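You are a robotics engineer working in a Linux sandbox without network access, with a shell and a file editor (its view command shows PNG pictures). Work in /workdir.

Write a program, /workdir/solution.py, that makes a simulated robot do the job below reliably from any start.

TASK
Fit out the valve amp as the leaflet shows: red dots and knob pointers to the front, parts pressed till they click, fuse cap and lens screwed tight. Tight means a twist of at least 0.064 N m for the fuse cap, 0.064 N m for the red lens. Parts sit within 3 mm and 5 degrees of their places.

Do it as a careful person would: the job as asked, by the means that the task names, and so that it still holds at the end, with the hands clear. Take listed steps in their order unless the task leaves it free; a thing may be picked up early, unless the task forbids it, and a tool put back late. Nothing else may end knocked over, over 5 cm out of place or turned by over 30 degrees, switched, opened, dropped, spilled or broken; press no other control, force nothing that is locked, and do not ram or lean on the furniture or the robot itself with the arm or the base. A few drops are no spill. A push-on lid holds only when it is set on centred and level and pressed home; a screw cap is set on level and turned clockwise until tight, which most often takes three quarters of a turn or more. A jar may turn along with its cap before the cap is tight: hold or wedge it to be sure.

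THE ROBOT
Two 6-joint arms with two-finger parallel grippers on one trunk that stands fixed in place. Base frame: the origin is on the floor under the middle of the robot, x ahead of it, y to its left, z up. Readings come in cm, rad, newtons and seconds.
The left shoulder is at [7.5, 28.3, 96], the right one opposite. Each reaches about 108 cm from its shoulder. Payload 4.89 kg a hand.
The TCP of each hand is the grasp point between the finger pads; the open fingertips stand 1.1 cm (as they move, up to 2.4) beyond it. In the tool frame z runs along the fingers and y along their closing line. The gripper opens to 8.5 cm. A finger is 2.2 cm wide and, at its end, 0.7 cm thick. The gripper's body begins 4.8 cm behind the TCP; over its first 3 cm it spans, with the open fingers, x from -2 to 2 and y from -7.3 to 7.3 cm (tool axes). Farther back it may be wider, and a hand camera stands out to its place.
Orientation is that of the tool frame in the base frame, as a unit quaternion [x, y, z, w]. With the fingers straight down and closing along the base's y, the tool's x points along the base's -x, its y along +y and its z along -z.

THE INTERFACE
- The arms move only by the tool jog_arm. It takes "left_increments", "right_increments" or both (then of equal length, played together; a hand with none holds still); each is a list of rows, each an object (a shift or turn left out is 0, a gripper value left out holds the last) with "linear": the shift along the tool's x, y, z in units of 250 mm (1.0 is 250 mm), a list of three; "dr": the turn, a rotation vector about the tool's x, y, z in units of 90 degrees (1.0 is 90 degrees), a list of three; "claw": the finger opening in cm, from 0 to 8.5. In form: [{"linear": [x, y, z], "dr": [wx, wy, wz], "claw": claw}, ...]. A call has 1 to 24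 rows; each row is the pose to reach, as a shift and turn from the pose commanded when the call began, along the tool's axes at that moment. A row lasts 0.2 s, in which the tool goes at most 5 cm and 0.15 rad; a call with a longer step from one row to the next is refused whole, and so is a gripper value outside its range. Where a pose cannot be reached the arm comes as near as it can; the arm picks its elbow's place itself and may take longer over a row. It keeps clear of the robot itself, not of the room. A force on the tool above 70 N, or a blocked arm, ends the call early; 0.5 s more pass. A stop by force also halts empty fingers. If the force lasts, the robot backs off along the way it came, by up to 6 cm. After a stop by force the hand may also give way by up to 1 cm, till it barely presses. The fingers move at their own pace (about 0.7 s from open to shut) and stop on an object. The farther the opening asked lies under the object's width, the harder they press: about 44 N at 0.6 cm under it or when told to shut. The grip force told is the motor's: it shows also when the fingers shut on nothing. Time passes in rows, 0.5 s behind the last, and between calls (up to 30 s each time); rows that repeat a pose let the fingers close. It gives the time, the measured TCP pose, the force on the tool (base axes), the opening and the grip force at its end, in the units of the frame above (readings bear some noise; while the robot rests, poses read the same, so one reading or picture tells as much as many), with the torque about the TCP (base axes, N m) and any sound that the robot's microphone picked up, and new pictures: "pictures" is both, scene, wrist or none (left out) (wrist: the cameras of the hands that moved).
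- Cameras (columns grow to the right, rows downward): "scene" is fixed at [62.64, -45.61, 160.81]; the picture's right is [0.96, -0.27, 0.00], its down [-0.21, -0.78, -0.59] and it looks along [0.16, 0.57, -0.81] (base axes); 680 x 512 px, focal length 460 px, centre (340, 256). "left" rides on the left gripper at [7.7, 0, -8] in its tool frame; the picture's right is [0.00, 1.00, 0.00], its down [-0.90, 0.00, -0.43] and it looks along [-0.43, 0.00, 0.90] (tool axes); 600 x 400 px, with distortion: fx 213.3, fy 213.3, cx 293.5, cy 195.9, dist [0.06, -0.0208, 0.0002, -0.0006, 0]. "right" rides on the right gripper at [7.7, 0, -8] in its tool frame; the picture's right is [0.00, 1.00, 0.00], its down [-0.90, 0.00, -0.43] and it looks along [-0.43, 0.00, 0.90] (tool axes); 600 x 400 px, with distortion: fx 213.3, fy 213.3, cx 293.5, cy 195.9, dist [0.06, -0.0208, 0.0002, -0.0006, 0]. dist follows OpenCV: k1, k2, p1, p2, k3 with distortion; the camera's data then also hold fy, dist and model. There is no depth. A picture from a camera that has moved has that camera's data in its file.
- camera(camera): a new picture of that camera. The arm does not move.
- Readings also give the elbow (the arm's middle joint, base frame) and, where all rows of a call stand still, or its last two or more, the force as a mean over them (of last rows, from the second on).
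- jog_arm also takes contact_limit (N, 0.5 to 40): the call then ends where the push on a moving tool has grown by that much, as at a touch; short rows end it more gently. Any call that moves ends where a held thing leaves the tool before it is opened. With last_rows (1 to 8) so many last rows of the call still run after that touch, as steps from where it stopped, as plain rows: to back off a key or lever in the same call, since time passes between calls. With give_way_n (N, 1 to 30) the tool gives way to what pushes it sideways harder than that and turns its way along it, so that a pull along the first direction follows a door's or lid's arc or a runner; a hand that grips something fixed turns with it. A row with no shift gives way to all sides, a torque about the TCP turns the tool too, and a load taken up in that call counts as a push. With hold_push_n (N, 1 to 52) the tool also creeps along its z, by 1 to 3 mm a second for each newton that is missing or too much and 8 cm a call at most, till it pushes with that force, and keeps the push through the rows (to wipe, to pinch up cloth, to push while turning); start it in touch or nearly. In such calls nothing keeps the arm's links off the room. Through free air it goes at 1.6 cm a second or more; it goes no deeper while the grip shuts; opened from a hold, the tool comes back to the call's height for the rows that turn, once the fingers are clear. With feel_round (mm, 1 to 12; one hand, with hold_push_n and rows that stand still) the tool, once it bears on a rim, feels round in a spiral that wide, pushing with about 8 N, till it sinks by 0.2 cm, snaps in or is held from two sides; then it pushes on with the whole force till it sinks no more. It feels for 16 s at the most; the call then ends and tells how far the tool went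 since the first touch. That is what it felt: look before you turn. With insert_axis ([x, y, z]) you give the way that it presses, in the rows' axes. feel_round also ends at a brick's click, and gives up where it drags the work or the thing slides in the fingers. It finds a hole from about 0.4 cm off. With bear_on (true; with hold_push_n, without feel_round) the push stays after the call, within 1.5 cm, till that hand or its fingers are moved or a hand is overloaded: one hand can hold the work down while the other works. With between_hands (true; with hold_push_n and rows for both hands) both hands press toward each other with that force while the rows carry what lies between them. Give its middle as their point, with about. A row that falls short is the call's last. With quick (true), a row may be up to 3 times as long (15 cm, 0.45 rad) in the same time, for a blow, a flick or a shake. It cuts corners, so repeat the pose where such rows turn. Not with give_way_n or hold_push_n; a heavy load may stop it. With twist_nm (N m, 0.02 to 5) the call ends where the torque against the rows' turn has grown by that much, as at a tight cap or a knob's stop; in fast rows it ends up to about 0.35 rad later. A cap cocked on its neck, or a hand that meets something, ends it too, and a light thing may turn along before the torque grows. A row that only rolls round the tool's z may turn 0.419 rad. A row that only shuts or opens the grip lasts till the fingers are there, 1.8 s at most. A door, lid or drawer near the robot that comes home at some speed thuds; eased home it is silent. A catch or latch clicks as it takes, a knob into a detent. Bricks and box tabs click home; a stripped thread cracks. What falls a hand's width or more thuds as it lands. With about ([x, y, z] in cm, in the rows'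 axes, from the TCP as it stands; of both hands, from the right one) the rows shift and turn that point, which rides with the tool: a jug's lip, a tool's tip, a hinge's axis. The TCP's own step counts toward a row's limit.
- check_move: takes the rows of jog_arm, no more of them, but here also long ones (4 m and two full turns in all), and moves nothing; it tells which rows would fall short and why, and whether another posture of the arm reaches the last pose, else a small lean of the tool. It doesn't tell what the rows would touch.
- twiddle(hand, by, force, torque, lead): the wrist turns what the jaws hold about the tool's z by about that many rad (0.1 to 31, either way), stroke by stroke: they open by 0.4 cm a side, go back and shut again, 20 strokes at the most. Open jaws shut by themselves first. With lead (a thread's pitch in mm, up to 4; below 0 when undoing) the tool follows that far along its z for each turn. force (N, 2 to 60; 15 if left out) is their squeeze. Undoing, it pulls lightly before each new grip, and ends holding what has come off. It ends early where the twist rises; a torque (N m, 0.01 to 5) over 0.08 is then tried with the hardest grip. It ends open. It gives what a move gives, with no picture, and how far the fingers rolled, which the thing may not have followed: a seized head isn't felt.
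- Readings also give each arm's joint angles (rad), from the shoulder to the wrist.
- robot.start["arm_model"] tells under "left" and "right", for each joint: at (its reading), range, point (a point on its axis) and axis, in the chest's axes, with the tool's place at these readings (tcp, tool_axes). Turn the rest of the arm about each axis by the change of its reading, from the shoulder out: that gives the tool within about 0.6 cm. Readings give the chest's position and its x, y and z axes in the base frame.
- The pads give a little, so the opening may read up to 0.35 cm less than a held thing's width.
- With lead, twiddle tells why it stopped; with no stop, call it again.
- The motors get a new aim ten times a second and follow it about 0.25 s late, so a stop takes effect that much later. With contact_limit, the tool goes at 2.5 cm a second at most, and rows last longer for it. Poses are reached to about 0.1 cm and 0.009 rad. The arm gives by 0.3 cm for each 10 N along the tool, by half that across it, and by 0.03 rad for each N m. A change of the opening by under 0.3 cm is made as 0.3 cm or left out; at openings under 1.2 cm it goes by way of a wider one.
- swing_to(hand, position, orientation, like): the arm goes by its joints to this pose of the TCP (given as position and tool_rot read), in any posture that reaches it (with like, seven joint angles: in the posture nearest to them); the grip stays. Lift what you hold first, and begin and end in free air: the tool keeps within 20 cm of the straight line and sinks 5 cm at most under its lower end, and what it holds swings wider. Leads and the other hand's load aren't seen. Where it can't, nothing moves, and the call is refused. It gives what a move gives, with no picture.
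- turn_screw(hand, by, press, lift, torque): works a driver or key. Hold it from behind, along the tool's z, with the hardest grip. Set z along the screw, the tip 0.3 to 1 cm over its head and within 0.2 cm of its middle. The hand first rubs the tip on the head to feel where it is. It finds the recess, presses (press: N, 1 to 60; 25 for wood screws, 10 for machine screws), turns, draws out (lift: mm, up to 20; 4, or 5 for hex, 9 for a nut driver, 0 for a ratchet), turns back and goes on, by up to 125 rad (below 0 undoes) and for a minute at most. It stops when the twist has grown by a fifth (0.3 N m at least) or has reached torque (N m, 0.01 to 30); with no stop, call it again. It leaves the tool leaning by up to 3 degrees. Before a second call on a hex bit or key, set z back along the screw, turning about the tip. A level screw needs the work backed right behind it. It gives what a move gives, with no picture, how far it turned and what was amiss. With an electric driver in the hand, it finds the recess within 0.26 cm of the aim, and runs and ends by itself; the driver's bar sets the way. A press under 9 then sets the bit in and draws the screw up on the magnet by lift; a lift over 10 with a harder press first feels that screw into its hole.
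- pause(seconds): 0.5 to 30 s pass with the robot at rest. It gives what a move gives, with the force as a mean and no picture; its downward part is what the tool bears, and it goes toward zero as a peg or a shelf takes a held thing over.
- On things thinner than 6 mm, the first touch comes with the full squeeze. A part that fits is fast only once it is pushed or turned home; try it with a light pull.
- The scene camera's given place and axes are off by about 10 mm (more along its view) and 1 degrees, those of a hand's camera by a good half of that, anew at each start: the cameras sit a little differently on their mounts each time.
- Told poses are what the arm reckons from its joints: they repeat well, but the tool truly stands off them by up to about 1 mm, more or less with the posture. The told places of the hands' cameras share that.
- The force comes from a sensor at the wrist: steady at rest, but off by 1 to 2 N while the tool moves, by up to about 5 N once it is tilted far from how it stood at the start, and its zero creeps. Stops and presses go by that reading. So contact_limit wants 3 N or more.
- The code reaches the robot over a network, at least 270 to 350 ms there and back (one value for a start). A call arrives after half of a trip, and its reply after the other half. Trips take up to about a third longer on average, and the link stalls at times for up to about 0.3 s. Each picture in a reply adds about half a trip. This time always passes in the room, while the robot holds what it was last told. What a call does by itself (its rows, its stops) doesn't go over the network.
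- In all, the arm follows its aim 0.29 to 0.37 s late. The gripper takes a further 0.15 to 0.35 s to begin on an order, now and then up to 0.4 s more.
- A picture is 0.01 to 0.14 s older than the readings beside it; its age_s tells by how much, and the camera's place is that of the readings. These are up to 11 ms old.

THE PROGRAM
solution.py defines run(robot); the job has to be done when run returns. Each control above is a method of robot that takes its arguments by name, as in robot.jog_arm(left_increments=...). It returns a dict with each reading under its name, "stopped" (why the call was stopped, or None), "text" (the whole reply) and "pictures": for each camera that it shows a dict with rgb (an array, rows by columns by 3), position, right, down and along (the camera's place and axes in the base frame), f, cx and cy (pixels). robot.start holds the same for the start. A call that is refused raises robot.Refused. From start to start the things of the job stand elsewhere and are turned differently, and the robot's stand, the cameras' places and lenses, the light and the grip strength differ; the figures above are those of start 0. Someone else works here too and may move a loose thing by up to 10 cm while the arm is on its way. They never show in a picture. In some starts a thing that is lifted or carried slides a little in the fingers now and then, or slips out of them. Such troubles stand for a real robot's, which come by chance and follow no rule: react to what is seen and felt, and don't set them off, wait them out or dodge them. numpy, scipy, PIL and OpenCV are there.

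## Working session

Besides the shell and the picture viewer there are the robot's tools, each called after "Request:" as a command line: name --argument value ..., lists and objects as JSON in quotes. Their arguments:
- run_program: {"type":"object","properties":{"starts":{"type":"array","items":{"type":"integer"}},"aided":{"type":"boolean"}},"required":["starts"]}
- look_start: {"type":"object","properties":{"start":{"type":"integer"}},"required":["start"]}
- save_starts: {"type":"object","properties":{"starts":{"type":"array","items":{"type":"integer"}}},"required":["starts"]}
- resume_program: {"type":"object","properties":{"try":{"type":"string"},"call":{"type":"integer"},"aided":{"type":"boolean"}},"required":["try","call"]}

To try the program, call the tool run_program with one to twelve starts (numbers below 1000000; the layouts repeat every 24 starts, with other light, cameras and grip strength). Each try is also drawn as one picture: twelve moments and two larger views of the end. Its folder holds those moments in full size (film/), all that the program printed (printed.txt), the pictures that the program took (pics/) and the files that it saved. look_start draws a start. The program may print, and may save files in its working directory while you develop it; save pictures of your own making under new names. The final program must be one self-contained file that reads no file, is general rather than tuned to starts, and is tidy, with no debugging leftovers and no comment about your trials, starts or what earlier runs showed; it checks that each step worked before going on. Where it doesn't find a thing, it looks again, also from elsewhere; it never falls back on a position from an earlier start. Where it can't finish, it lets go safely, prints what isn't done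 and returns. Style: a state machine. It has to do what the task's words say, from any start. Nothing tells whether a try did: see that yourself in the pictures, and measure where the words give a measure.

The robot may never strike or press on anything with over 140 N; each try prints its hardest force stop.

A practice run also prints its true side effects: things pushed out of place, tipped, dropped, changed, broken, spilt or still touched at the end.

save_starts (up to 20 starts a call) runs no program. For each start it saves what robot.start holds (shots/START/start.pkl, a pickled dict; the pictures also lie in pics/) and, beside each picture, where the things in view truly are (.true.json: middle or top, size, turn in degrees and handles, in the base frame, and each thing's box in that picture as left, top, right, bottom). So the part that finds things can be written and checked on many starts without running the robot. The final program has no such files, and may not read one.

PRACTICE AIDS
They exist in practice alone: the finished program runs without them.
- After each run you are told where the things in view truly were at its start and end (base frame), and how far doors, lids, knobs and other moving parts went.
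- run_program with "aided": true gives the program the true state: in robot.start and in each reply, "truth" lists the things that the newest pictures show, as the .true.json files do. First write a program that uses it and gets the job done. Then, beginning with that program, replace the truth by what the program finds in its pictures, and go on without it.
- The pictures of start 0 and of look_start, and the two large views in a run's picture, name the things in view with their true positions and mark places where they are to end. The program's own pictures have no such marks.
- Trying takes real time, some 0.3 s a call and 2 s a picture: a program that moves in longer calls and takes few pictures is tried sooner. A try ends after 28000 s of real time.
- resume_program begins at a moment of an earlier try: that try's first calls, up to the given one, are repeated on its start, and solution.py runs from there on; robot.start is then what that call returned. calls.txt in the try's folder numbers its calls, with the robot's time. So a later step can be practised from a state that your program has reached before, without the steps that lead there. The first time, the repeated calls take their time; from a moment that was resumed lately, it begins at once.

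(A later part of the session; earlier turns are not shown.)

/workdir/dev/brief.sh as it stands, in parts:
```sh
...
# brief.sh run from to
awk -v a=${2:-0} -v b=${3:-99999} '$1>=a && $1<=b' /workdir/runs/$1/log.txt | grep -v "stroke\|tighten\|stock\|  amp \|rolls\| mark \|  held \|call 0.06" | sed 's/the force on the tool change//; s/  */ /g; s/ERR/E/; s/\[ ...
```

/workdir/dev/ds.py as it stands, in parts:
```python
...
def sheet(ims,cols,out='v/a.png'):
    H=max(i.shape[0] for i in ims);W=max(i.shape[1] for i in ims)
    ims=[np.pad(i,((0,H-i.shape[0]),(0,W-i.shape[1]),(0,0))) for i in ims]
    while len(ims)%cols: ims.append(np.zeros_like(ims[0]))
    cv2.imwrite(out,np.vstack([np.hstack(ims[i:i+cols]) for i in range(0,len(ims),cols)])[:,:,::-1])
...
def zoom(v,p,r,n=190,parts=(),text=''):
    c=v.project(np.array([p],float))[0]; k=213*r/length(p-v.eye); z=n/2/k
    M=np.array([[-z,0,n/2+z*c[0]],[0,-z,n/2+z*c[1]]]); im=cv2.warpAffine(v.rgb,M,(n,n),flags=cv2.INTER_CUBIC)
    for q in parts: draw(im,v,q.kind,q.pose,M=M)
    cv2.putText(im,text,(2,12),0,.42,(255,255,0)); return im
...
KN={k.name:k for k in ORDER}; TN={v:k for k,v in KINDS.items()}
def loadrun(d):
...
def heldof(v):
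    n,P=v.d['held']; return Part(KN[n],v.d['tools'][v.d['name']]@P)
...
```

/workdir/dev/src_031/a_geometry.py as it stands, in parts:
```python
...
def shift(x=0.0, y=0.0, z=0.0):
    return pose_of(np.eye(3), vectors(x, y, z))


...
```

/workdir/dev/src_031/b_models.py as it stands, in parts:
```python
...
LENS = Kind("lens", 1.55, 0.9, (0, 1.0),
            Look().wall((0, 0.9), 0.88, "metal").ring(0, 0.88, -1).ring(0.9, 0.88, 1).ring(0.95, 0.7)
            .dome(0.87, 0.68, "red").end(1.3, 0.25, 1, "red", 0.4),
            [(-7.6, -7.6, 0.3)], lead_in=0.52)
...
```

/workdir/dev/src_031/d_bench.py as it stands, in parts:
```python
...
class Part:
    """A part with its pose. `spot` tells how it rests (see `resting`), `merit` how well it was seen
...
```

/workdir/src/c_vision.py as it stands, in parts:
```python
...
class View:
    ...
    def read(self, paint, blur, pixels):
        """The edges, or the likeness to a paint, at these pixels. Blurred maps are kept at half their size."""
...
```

Request:
run_program --starts '[155,161,166,167,168,170,171,179]'

```text
start 155: the program ran to its end; ended at 2249 s after 1099 calls; force stops 0; side effects: none; picture: runs/032_start155/film.png
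truly, at the start (base frame, cm): mains fuse middle [68.0, -2.5, 76.1], turned -90.0 degrees; black power valve middle [83.5, 53.5, 79.2], turned -65.0 degrees; black power valve middle [83.5, 47.0, 79.2], turned -120.0 degrees; brown rectifier valve middle [83.5, 40.5, 79.2], turned -75.0 degrees; can capacitor middle [77.9, 66.8, 75.6], turned 124.0 degrees; can capacitor middle [73.6, 60.8, 75.7], turned -162.0 degrees; small valve middle [68.5, 53.0, 77.5], turned -70.0 degrees; valve shield middle [86.5, -10.3, 75.9], turned -19.0 degrees; small valve middle [68.5, 47.0, 77.5], turned -115.0 degrees; valve shield middle [91.0, -2.8, 75.4], turned -90.0 degrees; small valve middle [68.5, 41.0, 77.5], turned -60.0 degrees; valve shield middle [92.7, -16.8, 75.4], turned 24.0 degrees; cream knob middle [79.3, -1.5, 75.3], turned -60.0 degrees; cream knob middle [79.3, -6.9, 75.3], turned -130.0 degrees; cream knob middle [79.3, -12.3, 75.3], turned -105.0 degrees; cream knob middle [73.8, -1.5, 75.3], turned -40.0 degrees
truly, at the end (base frame, cm): mains fuse middle [68.9, 5.5, 81.3], turned -75.0 degrees; black power valve middle [82.3, 24.2, 84.3], turned -90.0 degrees; black power valve middle [82.3, 30.0, 84.3], turned -91.0 degrees; brown rectifier valve middle [82.3, 18.4, 84.3], turned -91.0 degrees; can capacitor middle [74.5, 6.3, 83.3], turned -89.0 degrees; can capacitor middle [74.5, 12.7, 83.3], turned -90.0 degrees; valve shield middle [74.5, 30.7, 82.8], turned -163.0 degrees; valve shield middle [74.5, 19.5, 82.8], turned 116.0 degrees; valve shield middle [74.5, 25.1, 82.8], turned -127.0 degrees; cream knob middle [68.9, 16.0, 80.8], turned -90.0 degrees; cream knob middle [68.9, 21.0, 80.8], turned -89.0 degrees; cream knob middle [68.9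, 31.0, 80.8], turned -90.0 degrees; cream knob middle [68.9, 26.0, 80.8], turned -91.0 degrees; fuse cap middle [68.9, 5.5, 82.2], turned -163.0 degrees; red lens middle [68.9, 10.9, 80.8], turned -162.0 degrees; valve guard middle [82.3, 24.2, 84.7], turned -90.0 degrees
957 pick: the shield does not show at its place
END notes 1 fitted 19 t 2248.4 cpu145 MB 435

start 161: the program ran to its end; ended at 2259 s after 1125 calls; force stops 0; side effects: none; picture: runs/032_start161/film.png
truly, at the start (base frame, cm): mains fuse middle [78.0, -7.5, 76.1], turned -90.0 degrees; black power valve middle [93.5, 48.5, 79.2], turned -65.0 degrees; black power valve middle [93.5, 42.0, 79.2], turned -120.0 degrees; brown rectifier valve middle [93.5, 35.5, 79.2], turned -75.0 degrees; can capacitor middle [82.4, 46.3, 76.1], turned 1.0 degrees; can capacitor middle [79.2, 59.1, 75.6], turned 28.0 degrees; small valve middle [78.5, 48.0, 77.5], turned -70.0 degrees; valve shield middle [100.7, -12.5, 75.4], turned -91.0 degrees; small valve middle [78.5, 42.0, 77.5], turned -115.0 degrees; valve shield middle [102.5, -20.4, 75.4], turned 89.0 degrees; small valve middle [78.5, 36.0, 77.5], turned -60.0 degrees; valve shield middle [95.3, -17.3, 77.4], turned -90.0 degrees; cream knob middle [89.3, -6.5, 75.3], turned -60.0 degrees; cream knob middle [89.3, -11.9, 75.3], turned -130.0 degrees; cream knob middle [89.3, -17.3, 75.3], turned -105.0 degrees; cream knob middle [83.8, -6.5, 75.3], turned -40.0 degrees
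truly, at the end (base frame, cm): black power valve middle [92.3, 19.3, 84.3], turned -91.0 degrees; black power valve middle [92.4, 25.1, 84.3], turned -91.0 degrees; brown rectifier valve middle [92.3, 13.5, 84.3], turned -90.0 degrees; can capacitor middle [84.5, 1.3, 83.3], turned -90.0 degrees; can capacitor middle [84.5, 7.7, 83.4], turned -92.0 degrees; valve shield middle [84.5, 14.5, 82.8], turned -83.0 degrees; valve shield middle [84.5, 20.1, 82.8], turned -163.0 degrees; valve shield middle [84.6, 25.7, 82.8], turned -60.0 degrees; cream knob middle [78.9, 11.0, 80.8], turned -90.0 degrees; cream knob middle [78.9, 16.0, 80.8], turned -90.0 degrees; cream knob middle [78.9, 21.0, 80.8], turned -90.0 degrees; cream knob middle [79.0, 26.0, 80.8], turned -91.0 degrees; fuse cap middle [78.9, 0.5, 82.2], turned 96.0 degrees; red lens middle [78.9, 5.9, 80.8], turned -167.0 degrees; valve guard middle [92.3, 19.3, 84.7], turned -90.0 degrees
397 the capacitor is no longer where it was
END notes 1 fitted 19 t 2258.7 cpu126 MB 418

start 166: the program ran to its end; ended at 2123 s after 1061 calls; force stops 0; side effects: none; picture: runs/032_start166/film.png
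truly, at the start (base frame, cm): black power valve middle [83.5, 43.5, 79.2], turned -65.0 degrees; black power valve middle [83.5, 37.0, 79.2], turned -120.0 degrees; brown rectifier valve middle [83.5, 30.5, 79.2], turned -75.0 degrees; can capacitor middle [69.7, 39.6, 77.0], turned 85.0 degrees; can capacitor middle [70.5, 52.7, 75.6], turned 176.0 degrees; small valve middle [68.5, 43.0, 77.5], turned -70.0 degrees; valve shield middle [68.0, -17.8, 75.9], turned -20.0 degrees; small valve middle [68.5, 37.0, 77.5], turned -115.0 degrees; valve shield middle [92.7, -17.3, 75.4], turned 172.0 degrees; small valve middle [68.5, 31.0, 77.5], turned -60.0 degrees; valve shield middle [84.6, -17.5, 75.9], turned -134.0 degrees; cream knob middle [81.0, -12.5, 75.3], turned -67.0 degrees; cream knob middle [79.3, -16.9, 75.3], turned -130.0 degrees; cream knob middle [79.3, -22.3, 75.3], turned -105.0 degrees; cream knob middle [73.8, -11.5, 75.3], turned -40.0 degrees; fuse cap middle [74.3, -16.0, 75.4], turned -12.0 degrees
truly, at the end (base frame, cm): black power valve middle [82.3, 20.1, 84.3], turned -91.0 degrees; black power valve middle [82.3, 14.3, 84.3], turned -90.0 degrees; brown rectifier valve middle [82.3, 8.5, 84.3], turned -90.0 degrees; can capacitor middle [74.5, 2.7, 83.3], turned -89.0 degrees; can capacitor middle [74.5, -3.7, 83.3], turned -90.0 degrees; small valve middle [74.5, 9.5, 82.6], turned -91.0 degrees; valve shield middle [74.5, 20.7, 82.8], turned -97.0 degrees; small valve middle [74.5, 15.1, 82.6], turned -90.0 degrees; valve shield middle [74.5, 9.5, 82.8], turned 179.0 degrees; small valve middle [74.5, 20.7, 82.6], turned -91.0 degrees; valve shield middle [74.5, 15.1, 82.8], turned 125.0 degrees; cream knob middle [68.9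, 11.0, 80.8], turned -91.0 degrees; cream knob middle [68.9, 16.0, 80.8], turned -89.0 degrees; cream knob middle [68.9, 21.0, 80.8], turned -90.0 degrees; cream knob middle [68.9, 6.0, 80.8], turned -89.0 degrees; fuse cap middle [68.9, -4.5, 82.2], turned 31.0 degrees
END notes 0 fitted 19 t 2122.4 cpu143 MB 406

start 167: the program ran to its end; ended at 2162 s after 1069 calls; force stops 0; side effects: none; picture: runs/032_start167/film.png
truly, at the start (base frame, cm): black power valve middle [88.5, 48.5, 79.2], turned -65.0 degrees; black power valve middle [88.5, 42.0, 79.2], turned -120.0 degrees; brown rectifier valve middle [88.5, 35.5, 79.2], turned -75.0 degrees; can capacitor middle [92.8, 54.9, 75.6], turned 2.0 degrees; can capacitor middle [67.3, 40.5, 75.6], turned -92.0 degrees; small valve middle [73.5, 48.0, 77.5], turned -70.0 degrees; valve shield middle [89.4, -10.4, 75.9], turned 126.0 degrees; small valve middle [73.5, 42.0, 77.5], turned -115.0 degrees; valve shield middle [95.8, -6.9, 75.4], turned 83.0 degrees; small valve middle [73.5, 36.0, 77.5], turned -60.0 degrees; valve shield middle [98.1, -20.1, 75.4], turned -1.0 degrees; cream knob middle [84.3, -6.5, 75.3], turned -60.0 degrees; cream knob middle [84.3, -11.9, 75.3], turned -130.0 degrees; cream knob middle [84.3, -17.3, 75.3], turned -105.0 degrees; cream knob middle [78.8, -6.5, 75.3], turned -40.0 degrees; fuse cap middle [78.5, -11.9, 75.6], turned -90.0 degrees
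truly, at the end (base frame, cm): black power valve middle [87.3, 19.3, 84.3], turned -90.0 degrees; black power valve middle [87.3, 25.1, 84.3], turned -90.0 degrees; brown rectifier valve middle [87.3, 13.5, 84.3], turned -91.0 degrees; can capacitor middle [79.5, 1.3, 83.3], turned -89.0 degrees; can capacitor middle [79.5, 7.7, 83.3], turned -90.0 degrees; valve shield middle [79.5, 25.7, 82.8], turned 176.0 degrees; valve shield middle [79.5, 14.5, 82.8], turned -164.0 degrees; valve shield middle [79.5, 20.1, 82.8], turned 105.0 degrees; cream knob middle [73.9, 11.0, 80.8], turned -91.0 degrees; cream knob middle [73.9, 21.0, 80.8], turned -90.0 degrees; cream knob middle [73.9, 26.0, 80.8], turned -91.0 degrees; cream knob middle [73.9, 16.0, 80.8], turned -90.0 degrees; fuse cap middle [73.9, 0.5, 82.2], turned 31.0 degrees; red lens middle [73.9, 5.9, 80.8], turned 63.0 degrees; valve guard middle [87.3, 19.3, 84.7], turned -90.0 degrees
493 the capacitor has slid in the fingers
END notes 1 fitted 19 t 2161.6 cpu134 MB 452

start 168: the program ran to its end; ended at 2166 s after 1103 calls; force stops 0; side effects: none; picture: runs/032_start168/film.png
truly, at the start (base frame, cm): mains fuse middle [73.0, -12.5, 76.1], turned -90.0 degrees; black power valve middle [88.5, 43.5, 79.2], turned -65.0 degrees; black power valve middle [88.5, 37.0, 79.2], turned -120.0 degrees; brown rectifier valve middle [88.5, 30.5, 79.2], turned -75.0 degrees; can capacitor middle [80.3, 53.3, 75.6], turned 177.0 degrees; can capacitor middle [74.7, 53.2, 75.6], turned 179.0 degrees; small valve middle [73.5, 43.0, 77.5], turned -70.0 degrees; valve shield middle [70.9, -16.1, 77.4], turned 87.0 degrees; small valve middle [73.5, 37.0, 77.5], turned -115.0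 degrees; valve shield middle [98.8, -16.1, 75.4], turned 30.0 degrees; small valve middle [73.5, 31.0, 77.5], turned -60.0 degrees; valve shield middle [87.9, -10.7, 75.9], turned 165.0 degrees; cream knob middle [84.3, -11.5, 75.3], turned -60.0 degrees; cream knob middle [84.3, -16.9, 75.3], turned -130.0 degrees; cream knob middle [84.3, -22.3, 75.3], turned -105.0 degrees; cream knob middle [78.8, -11.5, 75.3], turned -40.0 degrees
truly, at the end (base frame, cm): mains fuse middle [74.0, -4.4, 81.3], turned -90.0 degrees; black power valve middle [87.4, 20.1, 84.3], turned -89.0 degrees; black power valve middle [87.3, 14.3, 84.3], turned -90.0 degrees; brown rectifier valve middle [87.3, 8.5, 84.3], turned -90.0 degrees; can capacitor middle [79.5, 2.7, 83.3], turned -90.0 degrees; can capacitor middle [79.5, -3.7, 83.3], turned -90.0 degrees; small valve middle [79.5, 9.5, 82.6], turned -90.0 degrees; valve shield middle [79.6, 20.7, 82.8], turned -108.0 degrees; valve shield middle [79.5, 15.1, 82.8], turned -150.0 degrees; valve shield middle [79.5, 9.5, 82.8], turned 0.0 degrees; cream knob middle [73.9, 6.0, 80.8], turned -92.0 degrees; cream knob middle [73.9, 11.0, 80.8], turned -91.0 degrees; cream knob middle [74.0, 21.0, 80.8], turned -90.0 degrees; cream knob middle [74.0, 16.0, 80.8], turned -90.0 degrees; fuse cap middle [73.9, -4.5, 82.2], turned -92.0 degrees; red lens middle [73.9, 0.9, 80.8], turned 33.0 degrees
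1384 the fuse cap is no longer where it was
END notes 1 fitted 19 t 2165.6 cpu142 MB 452

start 170: the program ran to its end; ended at 2349 s after 1108 calls; force stops 0; side effects: none; picture: runs/032_start170/film.png
truly, at the start (base frame, cm): mains fuse middle [68.0, -12.5, 76.1], turned -90.0 degrees; black power valve middle [83.5, 43.5, 79.2], turned -65.0 degrees; black power valve middle [83.5, 37.0, 79.2], turned -120.0 degrees; brown rectifier valve middle [83.5, 30.5, 79.2], turned -75.0 degrees; can capacitor middle [87.9, 53.5, 75.6], turned -60.0 degrees; can capacitor middle [79.2, 52.1, 75.6], turned 155.0 degrees; small valve middle [68.5, 43.0, 77.5], turned -70.0 degrees; valve shield middle [84.2, -19.2, 75.9], turned 82.0 degrees; small valve middle [68.5, 37.0, 77.5], turned -115.0 degrees; valve shield middle [91.5, -14.0, 75.4], turned -76.0 degrees; small valve middle [68.5, 31.0, 77.5], turned -60.0 degrees; valve shield middle [94.0, -25.6, 75.4], turned 60.0 degrees; cream knob middle [79.3, -11.5, 75.3], turned -60.0 degrees; cream knob middle [79.3, -16.9, 75.3], turned -130.0 degrees; cream knob middle [79.3, -22.3, 75.3], turned -105.0 degrees; cream knob middle [73.8, -11.5, 75.3], turned -40.0 degrees
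truly, at the end (base frame, cm): black power valve middle [82.4, 20.1, 84.3], turned -90.0 degrees; black power valve middle [82.4, 14.3, 84.3], turned -90.0 degrees; brown rectifier valve middle [82.4, 8.5, 84.3], turned -92.0 degrees; can capacitor middle [74.6, -3.7, 83.3], turned -90.0 degrees; can capacitor middle [74.6, 2.7, 83.3], turned -90.0 degrees; small valve middle [74.6, 9.5, 82.6], turned -90.0 degrees; valve shield middle [74.6, 20.7, 82.8], turned -151.0 degrees; small valve middle [74.6, 15.1, 82.6], turned -90.0 degrees; valve shield middle [74.6, 9.5, 82.8], turned -45.0 degrees; small valve middle [74.6, 20.7, 82.6], turned -91.0 degrees; valve shield middle [74.6, 15.1, 82.8], turned 166.0 degrees; cream knob middle [69.0, 6.0, 80.8], turned -89.0 degrees; cream knob middle [69.0, 11.0, 80.8], turned -88.0 degrees; cream knob middle [69.0, 21.0, 80.8], turned -90.0 degrees; cream knob middle [69.0, 16.0, 80.8], turned -91.0 degrees; fuse cap middle [69.0, -4.5, 82.2], turned 31.0 degrees
END notes 0 fitted 19 t 2348.6 cpu153 MB 446

start 171: the program ran to its end; ended at 3005 s after 1520 calls; force stops 0; side effects: none; picture: runs/032_start171/film.png
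truly, at the start (base frame, cm): mains fuse middle [68.0, -17.5, 76.1], turned -90.0 degrees; black power valve middle [83.5, 38.5, 79.2], turned -65.0 degrees; black power valve middle [83.5, 32.0, 79.2], turned -120.0 degrees; brown rectifier valve middle [83.5, 25.5, 79.2], turned -75.0 degrees; can capacitor middle [71.8, 47.5, 75.6], turned -178.0 degrees; can capacitor middle [84.3, 47.8, 75.6], turned 91.0 degrees; small valve middle [68.5, 38.0, 77.5], turned -70.0 degrees; valve shield middle [84.9, -26.8, 75.9], turned 177.0 degrees; small valve middle [68.5, 32.0, 77.5], turned -115.0 degrees; valve shield middle [95.2, -34.9, 75.4], turned 141.0 degrees; small valve middle [68.5, 26.0, 77.5], turned -60.0 degrees; valve shield middle [67.4, -26.6, 75.9], turned 143.0 degrees; cream knob middle [79.3, -16.5, 75.3], turned -60.0 degrees; cream knob middle [79.3, -21.9, 75.3], turned -130.0 degrees; cream knob middle [79.3, -27.3, 75.3], turned -105.0 degrees; cream knob middle [73.8, -16.5, 75.3], turned -40.0 degrees
truly, at the end (base frame, cm): black power valve middle [82.0, 15.0, 84.3], turned -90.0 degrees; black power valve middle [82.0, 9.2, 84.3], turned -90.0 degrees; brown rectifier valve middle [82.0, 3.4, 84.3], turned -91.0 degrees; can capacitor middle [74.1, -8.8, 83.6], turned -92.0 degrees; can capacitor middle [74.1, -2.4, 83.6], turned -90.0 degrees; valve shield middle [74.2, 10.0, 83.1], turned -165.0 degrees; valve shield middle [74.2, 4.4, 83.1], turned 180.0 degrees; valve shield middle [74.2, 15.6, 83.1], turned 147.0 degrees; cream knob middle [68.5, 0.9, 81.3], turned -91.0 degrees; cream knob middle [68.5, 10.9, 81.3], turned -90.0 degrees; cream knob middle [68.6, 15.9, 81.3], turned -92.0 degrees; cream knob middle [68.5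, 5.9, 81.3], turned -90.0 degrees; fuse cap middle [68.5, -9.6, 82.6], turned -10.0 degrees; red lens middle [68.5, -4.2, 81.3], turned -172.0 degrees; valve guard middle [82.0, 9.2, 84.8], turned 90.0 degrees; orange polishing cloth middle [76.8, -67.2, 75.9], its own corners [[74.4, -55.9, 74.1], [75.7, -64.6, 74.1], [85.7, -73.8, 74.1], [70.7, -68.4, 74.1]], 29% lying open
346 the cage has slid in the fingers
1985 screw: the lens has slipped
1987 the lens is no longer where it was
2059 carry: the left arm did not get through: stopped in row 4 (left hand): the held thing left
2061 the lens is no longer where it was
2124 carry: the right arm did not get through: stopped in row 4 (right hand): the held thing le
END notes 32 fitted 18 t 3005.0 cpu202 MB 450

start 179: the program ran to its end; ended at 2443 s after 1191 calls; force stops 0; side effects: none; picture: runs/032_start179/film.png
truly, at the start (base frame, cm): mains fuse middle [68.0, -2.5, 76.1], turned -90.0 degrees; black power valve middle [83.5, 53.5, 79.2], turned -65.0 degrees; black power valve middle [83.5, 47.0, 79.2], turned -120.0 degrees; brown rectifier valve middle [83.5, 40.5, 79.2], turned -75.0 degrees; can capacitor middle [77.9, 66.8, 75.6], turned 124.0 degrees; can capacitor middle [73.6, 60.8, 75.7], turned -162.0 degrees; small valve middle [68.5, 53.0, 77.5], turned -70.0 degrees; valve shield middle [86.5, -10.3, 75.9], turned -19.0 degrees; small valve middle [68.5, 47.0, 77.5], turned -115.0 degrees; valve shield middle [91.0, -2.8, 75.4], turned -90.0 degrees; small valve middle [68.5, 41.0, 77.5], turned -60.0 degrees; valve shield middle [92.7, -16.8, 75.4], turned 24.0 degrees; cream knob middle [79.3, -1.5, 75.3], turned -60.0 degrees; cream knob middle [79.3, -6.9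, 75.3], turned -130.0 degrees; cream knob middle [79.3, -12.3, 75.3], turned -105.0 degrees; cream knob middle [73.8, -1.5, 75.3], turned -40.0 degrees
truly, at the end (base frame, cm): mains fuse middle [69.0, 5.4, 81.3], turned -89.0 degrees; black power valve middle [82.4, 24.2, 84.3], turned -91.0 degrees; black power valve middle [82.4, 30.0, 84.3], turned -90.0 degrees; brown rectifier valve middle [82.3, 18.4, 84.3], turned -91.0 degrees; can capacitor middle [74.5, 6.2, 83.3], turned -90.0 degrees; can capacitor middle [74.5, 12.6, 83.3], turned -91.0 degrees; valve shield middle [74.6, 30.6, 82.8], turned -148.0 degrees; valve shield middle [74.6, 19.4, 82.8], turned 168.0 degrees; valve shield middle [74.6, 25.0, 82.8], turned -135.0 degrees; cream knob middle [68.9, 16.0, 80.8], turned -90.0 degrees; cream knob middle [69.0, 21.0, 80.8], turned -92.0 degrees; cream knob middle [69.0, 31.0, 80.8], turned -90.0 degrees; cream knob middle [69.0, 26.0, 80.8], turned -89.0 degrees; fuse cap middle [68.9, 5.5, 82.2], turned 45.0 degrees; red lens middle [68.9, 10.9, 80.8], turned -158.0 degrees; valve guard middle [82.4, 24.2, 84.7], turned -90.0 degrees
1394 the knob is no longer where it was
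END notes 1 fitted 19 t 2442.7 cpu141 MB 409
```

```bash
cd /workdir; awk '$1>=1860 && $1<=2260' runs/032_start171/log.txt | sed 's/  */ /g; s/the force on the tool change//' | cut -c1-170; grep "##" runs/032_start171/log.txt | tail -24 | cut -c1-110; cat runs/032_start171/printed.txt | tail -3 | cut -c1-200
```

```text
1861 stroke 502 [-0.1 -0.7 2.9] [-0.03 0.01 0.04]
1869 stroke 547 [0.5 0.1 0. ] [ 0.05 -0.01 0.03]
1878 stroke 591 [1.4 4. 0.1] [-0.07 0.01 -0.05]
1887 stroke 636 [-1.8 2.6 -0.2] [-0.05 -0.05 0.05]
1896 stroke 680 [-0.4 -4.3 0.3] [ 0.06 -0.04 -0.04]
1905 stroke 725 [ 0. -5.8 2.1] [0.07 0.03 0.07]
1915 stroke 770 [ 2.4 -1.5 0.2] [-0.01 0.08 -0.09]
1924 stroke 815 [0.5 4.4 0. ] [-0.02 0.01 0. ]
1933 stroke 859 [-1.6 4.8 -0.2] [-0.08 -0.03 0.02]
1941 stroke 904 [-2.1 1.1 2. ] [ 0.03 -0.07 0.01]
1950 stroke 949 [-0.4 -0.8 0.2] [ 0.01 -0.01 0.01]
1960 stroke 994 [ 2.4 -2. 0. ] [0.01 0.02 0.01]
1968 stroke 1039 [ 0.4 -0.3 -0.2] [0.02 0.01 0.02]
1978 call 0.06 F [0.6 0.3 0.4] M0.030 gap 1.76 over0.29 the torque grew by the amoun
1978 stroke 1078 [0.6 0.3 0.4] [-0.01 0.02 0.03]
1985 call F [ 0.1 -0.4 1.6] M0.040 gap 1.04 over0.75 the held thing left the tool
1985 ## screw: the lens has slipped
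1987 ## the lens is no longer where it was
2023 exam r 2 lens [ -7.6 -7.6 233.4 3. 0.2 -0.8] m0.31 
2023 stock len31
2042 exam l 2 lens [ -7.6 -7.6 215.4 3. 0.2 1. ] m0.28 
2042 plan 3.4 left tilt0 lean1 tip0.1 w 1.8 -> None
2059 call F [-0.6 -0.2 0.5] M0.020 gap 0.91 over5.42 the held thing left the tool
2059 ## carry: the left arm did not get through: stopped in row 4 (left hand): the held thing left the tool; the commanded pose is now the measured one
2061 ## the lens is no longer where it was
2094 exam r 2 lens [-8. -7.3 76.2 0. 0.1 1.9] m0.32 
2094 stock len32
2104 exam r 2 lens [ -8. -7.3 108.2 0. 0.1 -0.6] m0.31 
2104 plan 3.7 right tilt0 lean1 tip-0.1 w 1.8 -> None
2124 call F [ 0. -0.9 -0.5] M0.050 gap 0.96 over5.47 the held thing left the tool
2124 ## carry: the right arm did not get through: stopped in row 4 (right hand): the held thing left the tool; the commanded pose is now the measured one
2125 ## the lens is no longer where it was
2156 exam r 2 lens [ -8.1 -7.2 298.8 0. 0.1 -3.4] m0.30 
2156 stock len30
2168 exam r 2 lens [ -8.1 -7.2 309.2 0. 0.1 -4.7] m0.30 
2168 plan 3.4 right tilt0 lean5 tip0.1 w 1.8 -> None
2186 call F [-0.3 -0.8 -0.4] M0.070 gap 0.96 over5.56 the held thing left the tool
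2186 ## carry: the right arm did not get through: stopped in row 4 (right hand): the held thing left the tool; the commanded pose is now the measured one
2188 ## the lens is no longer where it was
2214 exam r 2 lens [ -8.2 -7.3 125.3 0. 0. 3.8] m0.29 
2214 stock len29
2225 exam r 2 lens [-8.3 -7.2 98.9 0. 0. 4.6] m0.31 
2225 plan 3.5 right tilt0 lean5 tip0.1 w 1.8 -> None
2248 call F [ 0. -0.9 -0.2] M0.040 gap 0.29 over2.66 the held thing left the tool
2248 ## lift: the lens has slipped
2250 ## the lens is no longer where it was
2188 ## the lens is no longer where it was
2248 ## lift: the lens has slipped
2250 ## the lens is no longer where it was
2318 ## carry: the left arm did not get through: stopped in row 2 (left hand): the held thing left the tool; t
2320 ## the lens is no longer where it was
2390 ## lift: the lens has slipped
2392 ## the lens is no longer where it was
2455 ## carry: the right arm did not get through: stopped in row 1 (right hand): the held thing left the tool;
2457 ## the lens is no longer where it was
2524 ## carry: the left arm did not get through: stopped in row 1 (left hand): the held thing left the tool; t
2526 ## the lens is no longer where it was
2590 ## the lens has slid in the fingers
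2691 ## screw: the lens has slipped
2693 ## the lens is no longer where it was
2764 ## lift: the lens has slipped
2766 ## the lens is no longer where it was
2842 ## the lens has slid in the fingers
2849 ## enter: the lens has slipped
2851 ## the lens is no longer where it was
2926 ## the lens has slid in the fingers
2933 ## enter: the lens has slipped
2935 ## the lens is no longer where it was
2995 ## carry: the right arm did not get through: stopped in row 1 (right hand): the held thing left the tool;
2995 ## not done: lens
2061 the lens is no longer where it was
2124 carry: the right arm did not get through: stopped in row 4 (right hand): the held thing le
END notes 32 fitted 18 t 3005.0 cpu202 MB 450
```

```bash
cd /workdir && export OMP_NUM_THREADS=1; awk '$1>=1690 && $1<=1860' runs/032_start171/log.txt | sed 's/  */ /g; s/the force on the tool change//' | cut -c1-170; awk '$2>=1966 && $2<=1990' runs/032_start171/calls.txt; ls runs/032_start171 runs/032_start171/film; cat > dev/t2.py <<'E'
exec(open('dev/ds.py').read())
ims=[]
D,V=loadrun('032_start171')
W=[v for v in V if 1710<v.d['time']<2060 and v.d['state']!='look_around']
for v in W[:12]:
    if v.d['held']: p=heldof(v)
    else: p=Part(KN[v.d['part'][0]],v.d['part'][1])
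    if v.d['time']>1980: p=Part(LENS,v.d['amp']@shift(*LENS.seats[0]))
    ims.append(zoom(v,p.middle,3,260,text=v.d['state']+' %.0f'%v.d['time']))
sheet(ims,5)
E
python dev/t2.py
```

```text
1695 tighten 0.055 0.050 0.050 0.055 0.120 0.130 0.145 0.165 0.145 0.165 0.165 0.160 release turned1123 
1699 ## fuse cap fitted
1709 exam r 2 lens [ -3.4 -30.6 0. 0. 0.1 0. ] m0.40 
1709 plan 3.5 right tilt0 lean0 tip0.1 w 1.8 -> None
1739 held 
1746 call 4.5 F [-0.1 0.2 0.1] M0.050 gap 1.76 over0.58 
1752 press 7@0.57 11@0.56 0@0.56 
1760 hemmed 0@0.76 7@0.85 9@0.76 5@0.76 True
1760 FELT 0.26 
1760 rolls -39.0 6.0
1761 stroke 6 [-0.9 -0.4 4.5] [-0.01 0. -0.01]
1771 stroke 51 [-2.1 -2.5 -3.2] [ 0.03 -0.03 -0.22]
1780 stroke 96 [ 1. -3.4 1.9] [ 0.07 -0.01 0.16]
1788 stroke 141 [0.1 0.1 0.1] [-0.03 0.02 -0.05]
1798 stroke 186 [ 0.1 0.1 -2.1] [-0.01 -0.01 -0.03]
1807 stroke 231 [ 0. -0.2 0.2] [0.01 0.01 0.02]
1818 stroke 276 [-0.1 0. -2.4] [ 0.01 0. -0.09]
1826 stroke 321 [-0.3 -0.6 2.8] [ 0.01 -0.01 0.02]
1835 stroke 366 [ 0. -0.5 2.7] [-0.03 0.02 0.04]
1843 stroke 412 [-0.3 -0.6 2.7] [ 0.04 -0. 0.04]
1852 stroke 457 [-0.4 -0.7 2.7] [0. 0.02 0.05]
961 1968.4 s jog_arm
962 1969.9 s jog_arm
963 1972.5 s jog_arm
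964 1974.7 s jog_arm
965 1978.3 s jog_arm
966 1979.8 s jog_arm
967 1982.4 s jog_arm
968 1985.3 s jog_arm
969 1987.2 s jog_arm
runs/032_start171:
calls.txt
film
film.png
log.txt
pics
printed.txt
shots.pkl
solution.py

runs/032_start171/film:
00_0s.png
01_50s.png
02_162s.png
03_261s.png
04_404s.png
05_777s.png
06_970s.png
07_1326s.png
08_1636s.png
09_2016s.png
10_2748s.png
11_3005s.png
```

View /workdir/v/a.png

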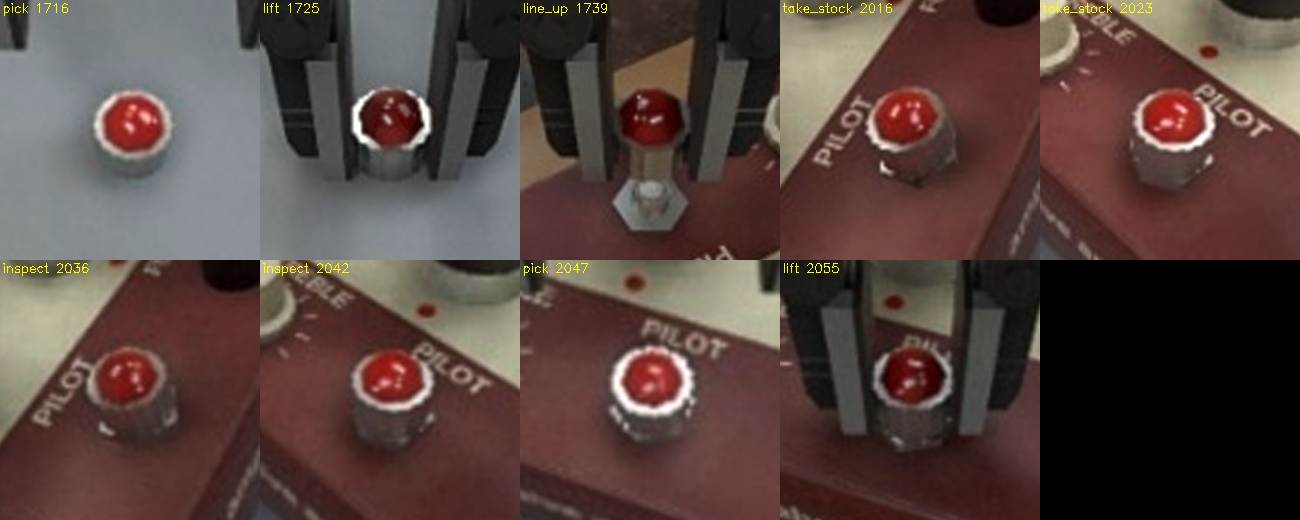

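```bash
cd /workdir && for r in runs/03[012]_*; do awk '/## fuse fitted/{f=1} f&&/plan.*None/{printf "%s %s | ",$4,$7} f&&/rolls/{printf "%s %s || ",$3,$4}' $r/log.txt; echo; done | sort | uniq -c | cut -c1-120; cat dev/x_screw.py dev/x_undo.py
```

```text
      1 
      1 right tip0.6 | -16.666666666679014 83.33333333339506 || right tip0.1 | -36.0 39.0 || 
      1 right tip0.6 | -16.666666666679014 83.33333333339506 || right tip0.1 | -39.0 39.0 || 
      1 right tip0.6 | -16.666666666679014 83.33333333339506 || right tip0.1 | -45.0 6.0 || 
      1 right tip0.6 | -16.666666666679014 83.33333333339506 || right tip0.1 | -9.0 69.0 || 
      1 right tip0.6 | -16.666666666679014 83.33333333339506 || right tip0.1 | right tip0.1 | -66.0 9.0 || 
      1 right tip0.6 | -29.72972972975919 70.2702702703399 || right tip0.1 | -45.0 9.0 || 
      1 right tip0.6 | -30.0 30.0 || right tip0.1 | -42.0 39.0 || 
      1 right tip0.6 | -33.0 30.0 || right tip0.1 | -36.0 24.0 || 
      1 right tip0.6 | -39.0 15.0 || right tip0.1 | -39.0 39.0 || 
      1 right tip0.6 | -42.0 15.0 || right tip0.1 | -21.0 54.0 || 
      1 right tip0.6 | -44.44444444447737 55.55555555559671 || right tip0.1 | -36.0 24.0 || 
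      1 right tip0.6 | -56.756756756813 43.243243243286095 || right tip0.1 | -39.0 6.0 || left tip0.1 | right tip-0.1 | 
      1 right tip0.6 | -56.756756756813 43.243243243286095 || right tip0.1 | -6.0 69.0 || 
      1 right tip0.6 | -57.14285714288435 42.85714285716326 || right tip0.1 | -24.0 54.0 || 
      1 right tip0.6 | -57.14285714288435 42.85714285716326 || right tip0.1 | -30.0 24.0 || 
      1 right tip0.6 | -57.14285714288435 42.85714285716326 || right tip0.1 | -9.0 69.0 || 
      1 right tip0.6 | -58.333333333376544 41.66666666669753 || right tip0.1 | -21.0 54.0 || 
      1 right tip0.6 | -58.333333333376544 41.66666666669753 || right tip0.1 | -30.0 24.0 || 
      4 right tip0.6 | -58.333333333376544 41.66666666669753 || right tip0.1 | -39.0 39.0 || 
      1 right tip0.6 | -72.22222222227572 27.777777777798356 || right tip0.1 | -36.0 39.0 || 
def setup(f): f.jobs=f.jobs[-3:]
def setup(f): f.jobs=f.jobs[-3:]
_release=Fitter.release
def release(self):
    rig,h=self.rig,self.hand; k=self.held.kind
    if k in SCREWED:
        def yaw():
            rig.view(h); T=[t for t in CUR['truth'] if t['name']==NAMES[k.name]]
            return T[0]['yaw'] if T else None
        def series(sign,n):
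            rig.grip(h,self.plan.width+.9); z=np.mean([rig.twist(h) for _ in range(3)]); y0=yaw(); g0=rig.readings[h+'_grip_force']; rig.grip(h,self.plan.width-.8); out=[]
            for i in range(n):
                rig.jog(h,rig.tool(h)@turn('z',sign*np.array([.5,1,1.5]))); out.append('%.3f'%(rig.twist(h)-z)+('@%s'%yaw() if i%2 else ''))
            log('SERIES',k.name,sign,'yaw',y0,'gripforce',g0,rig.readings[h+'_grip_force'],*out)
        self.regrip((self.strokes.first+self.strokes.last)/2)
        series(1,12); series(-1,26); series(1,34)
    return _release(self)
Fitter.release=release
```

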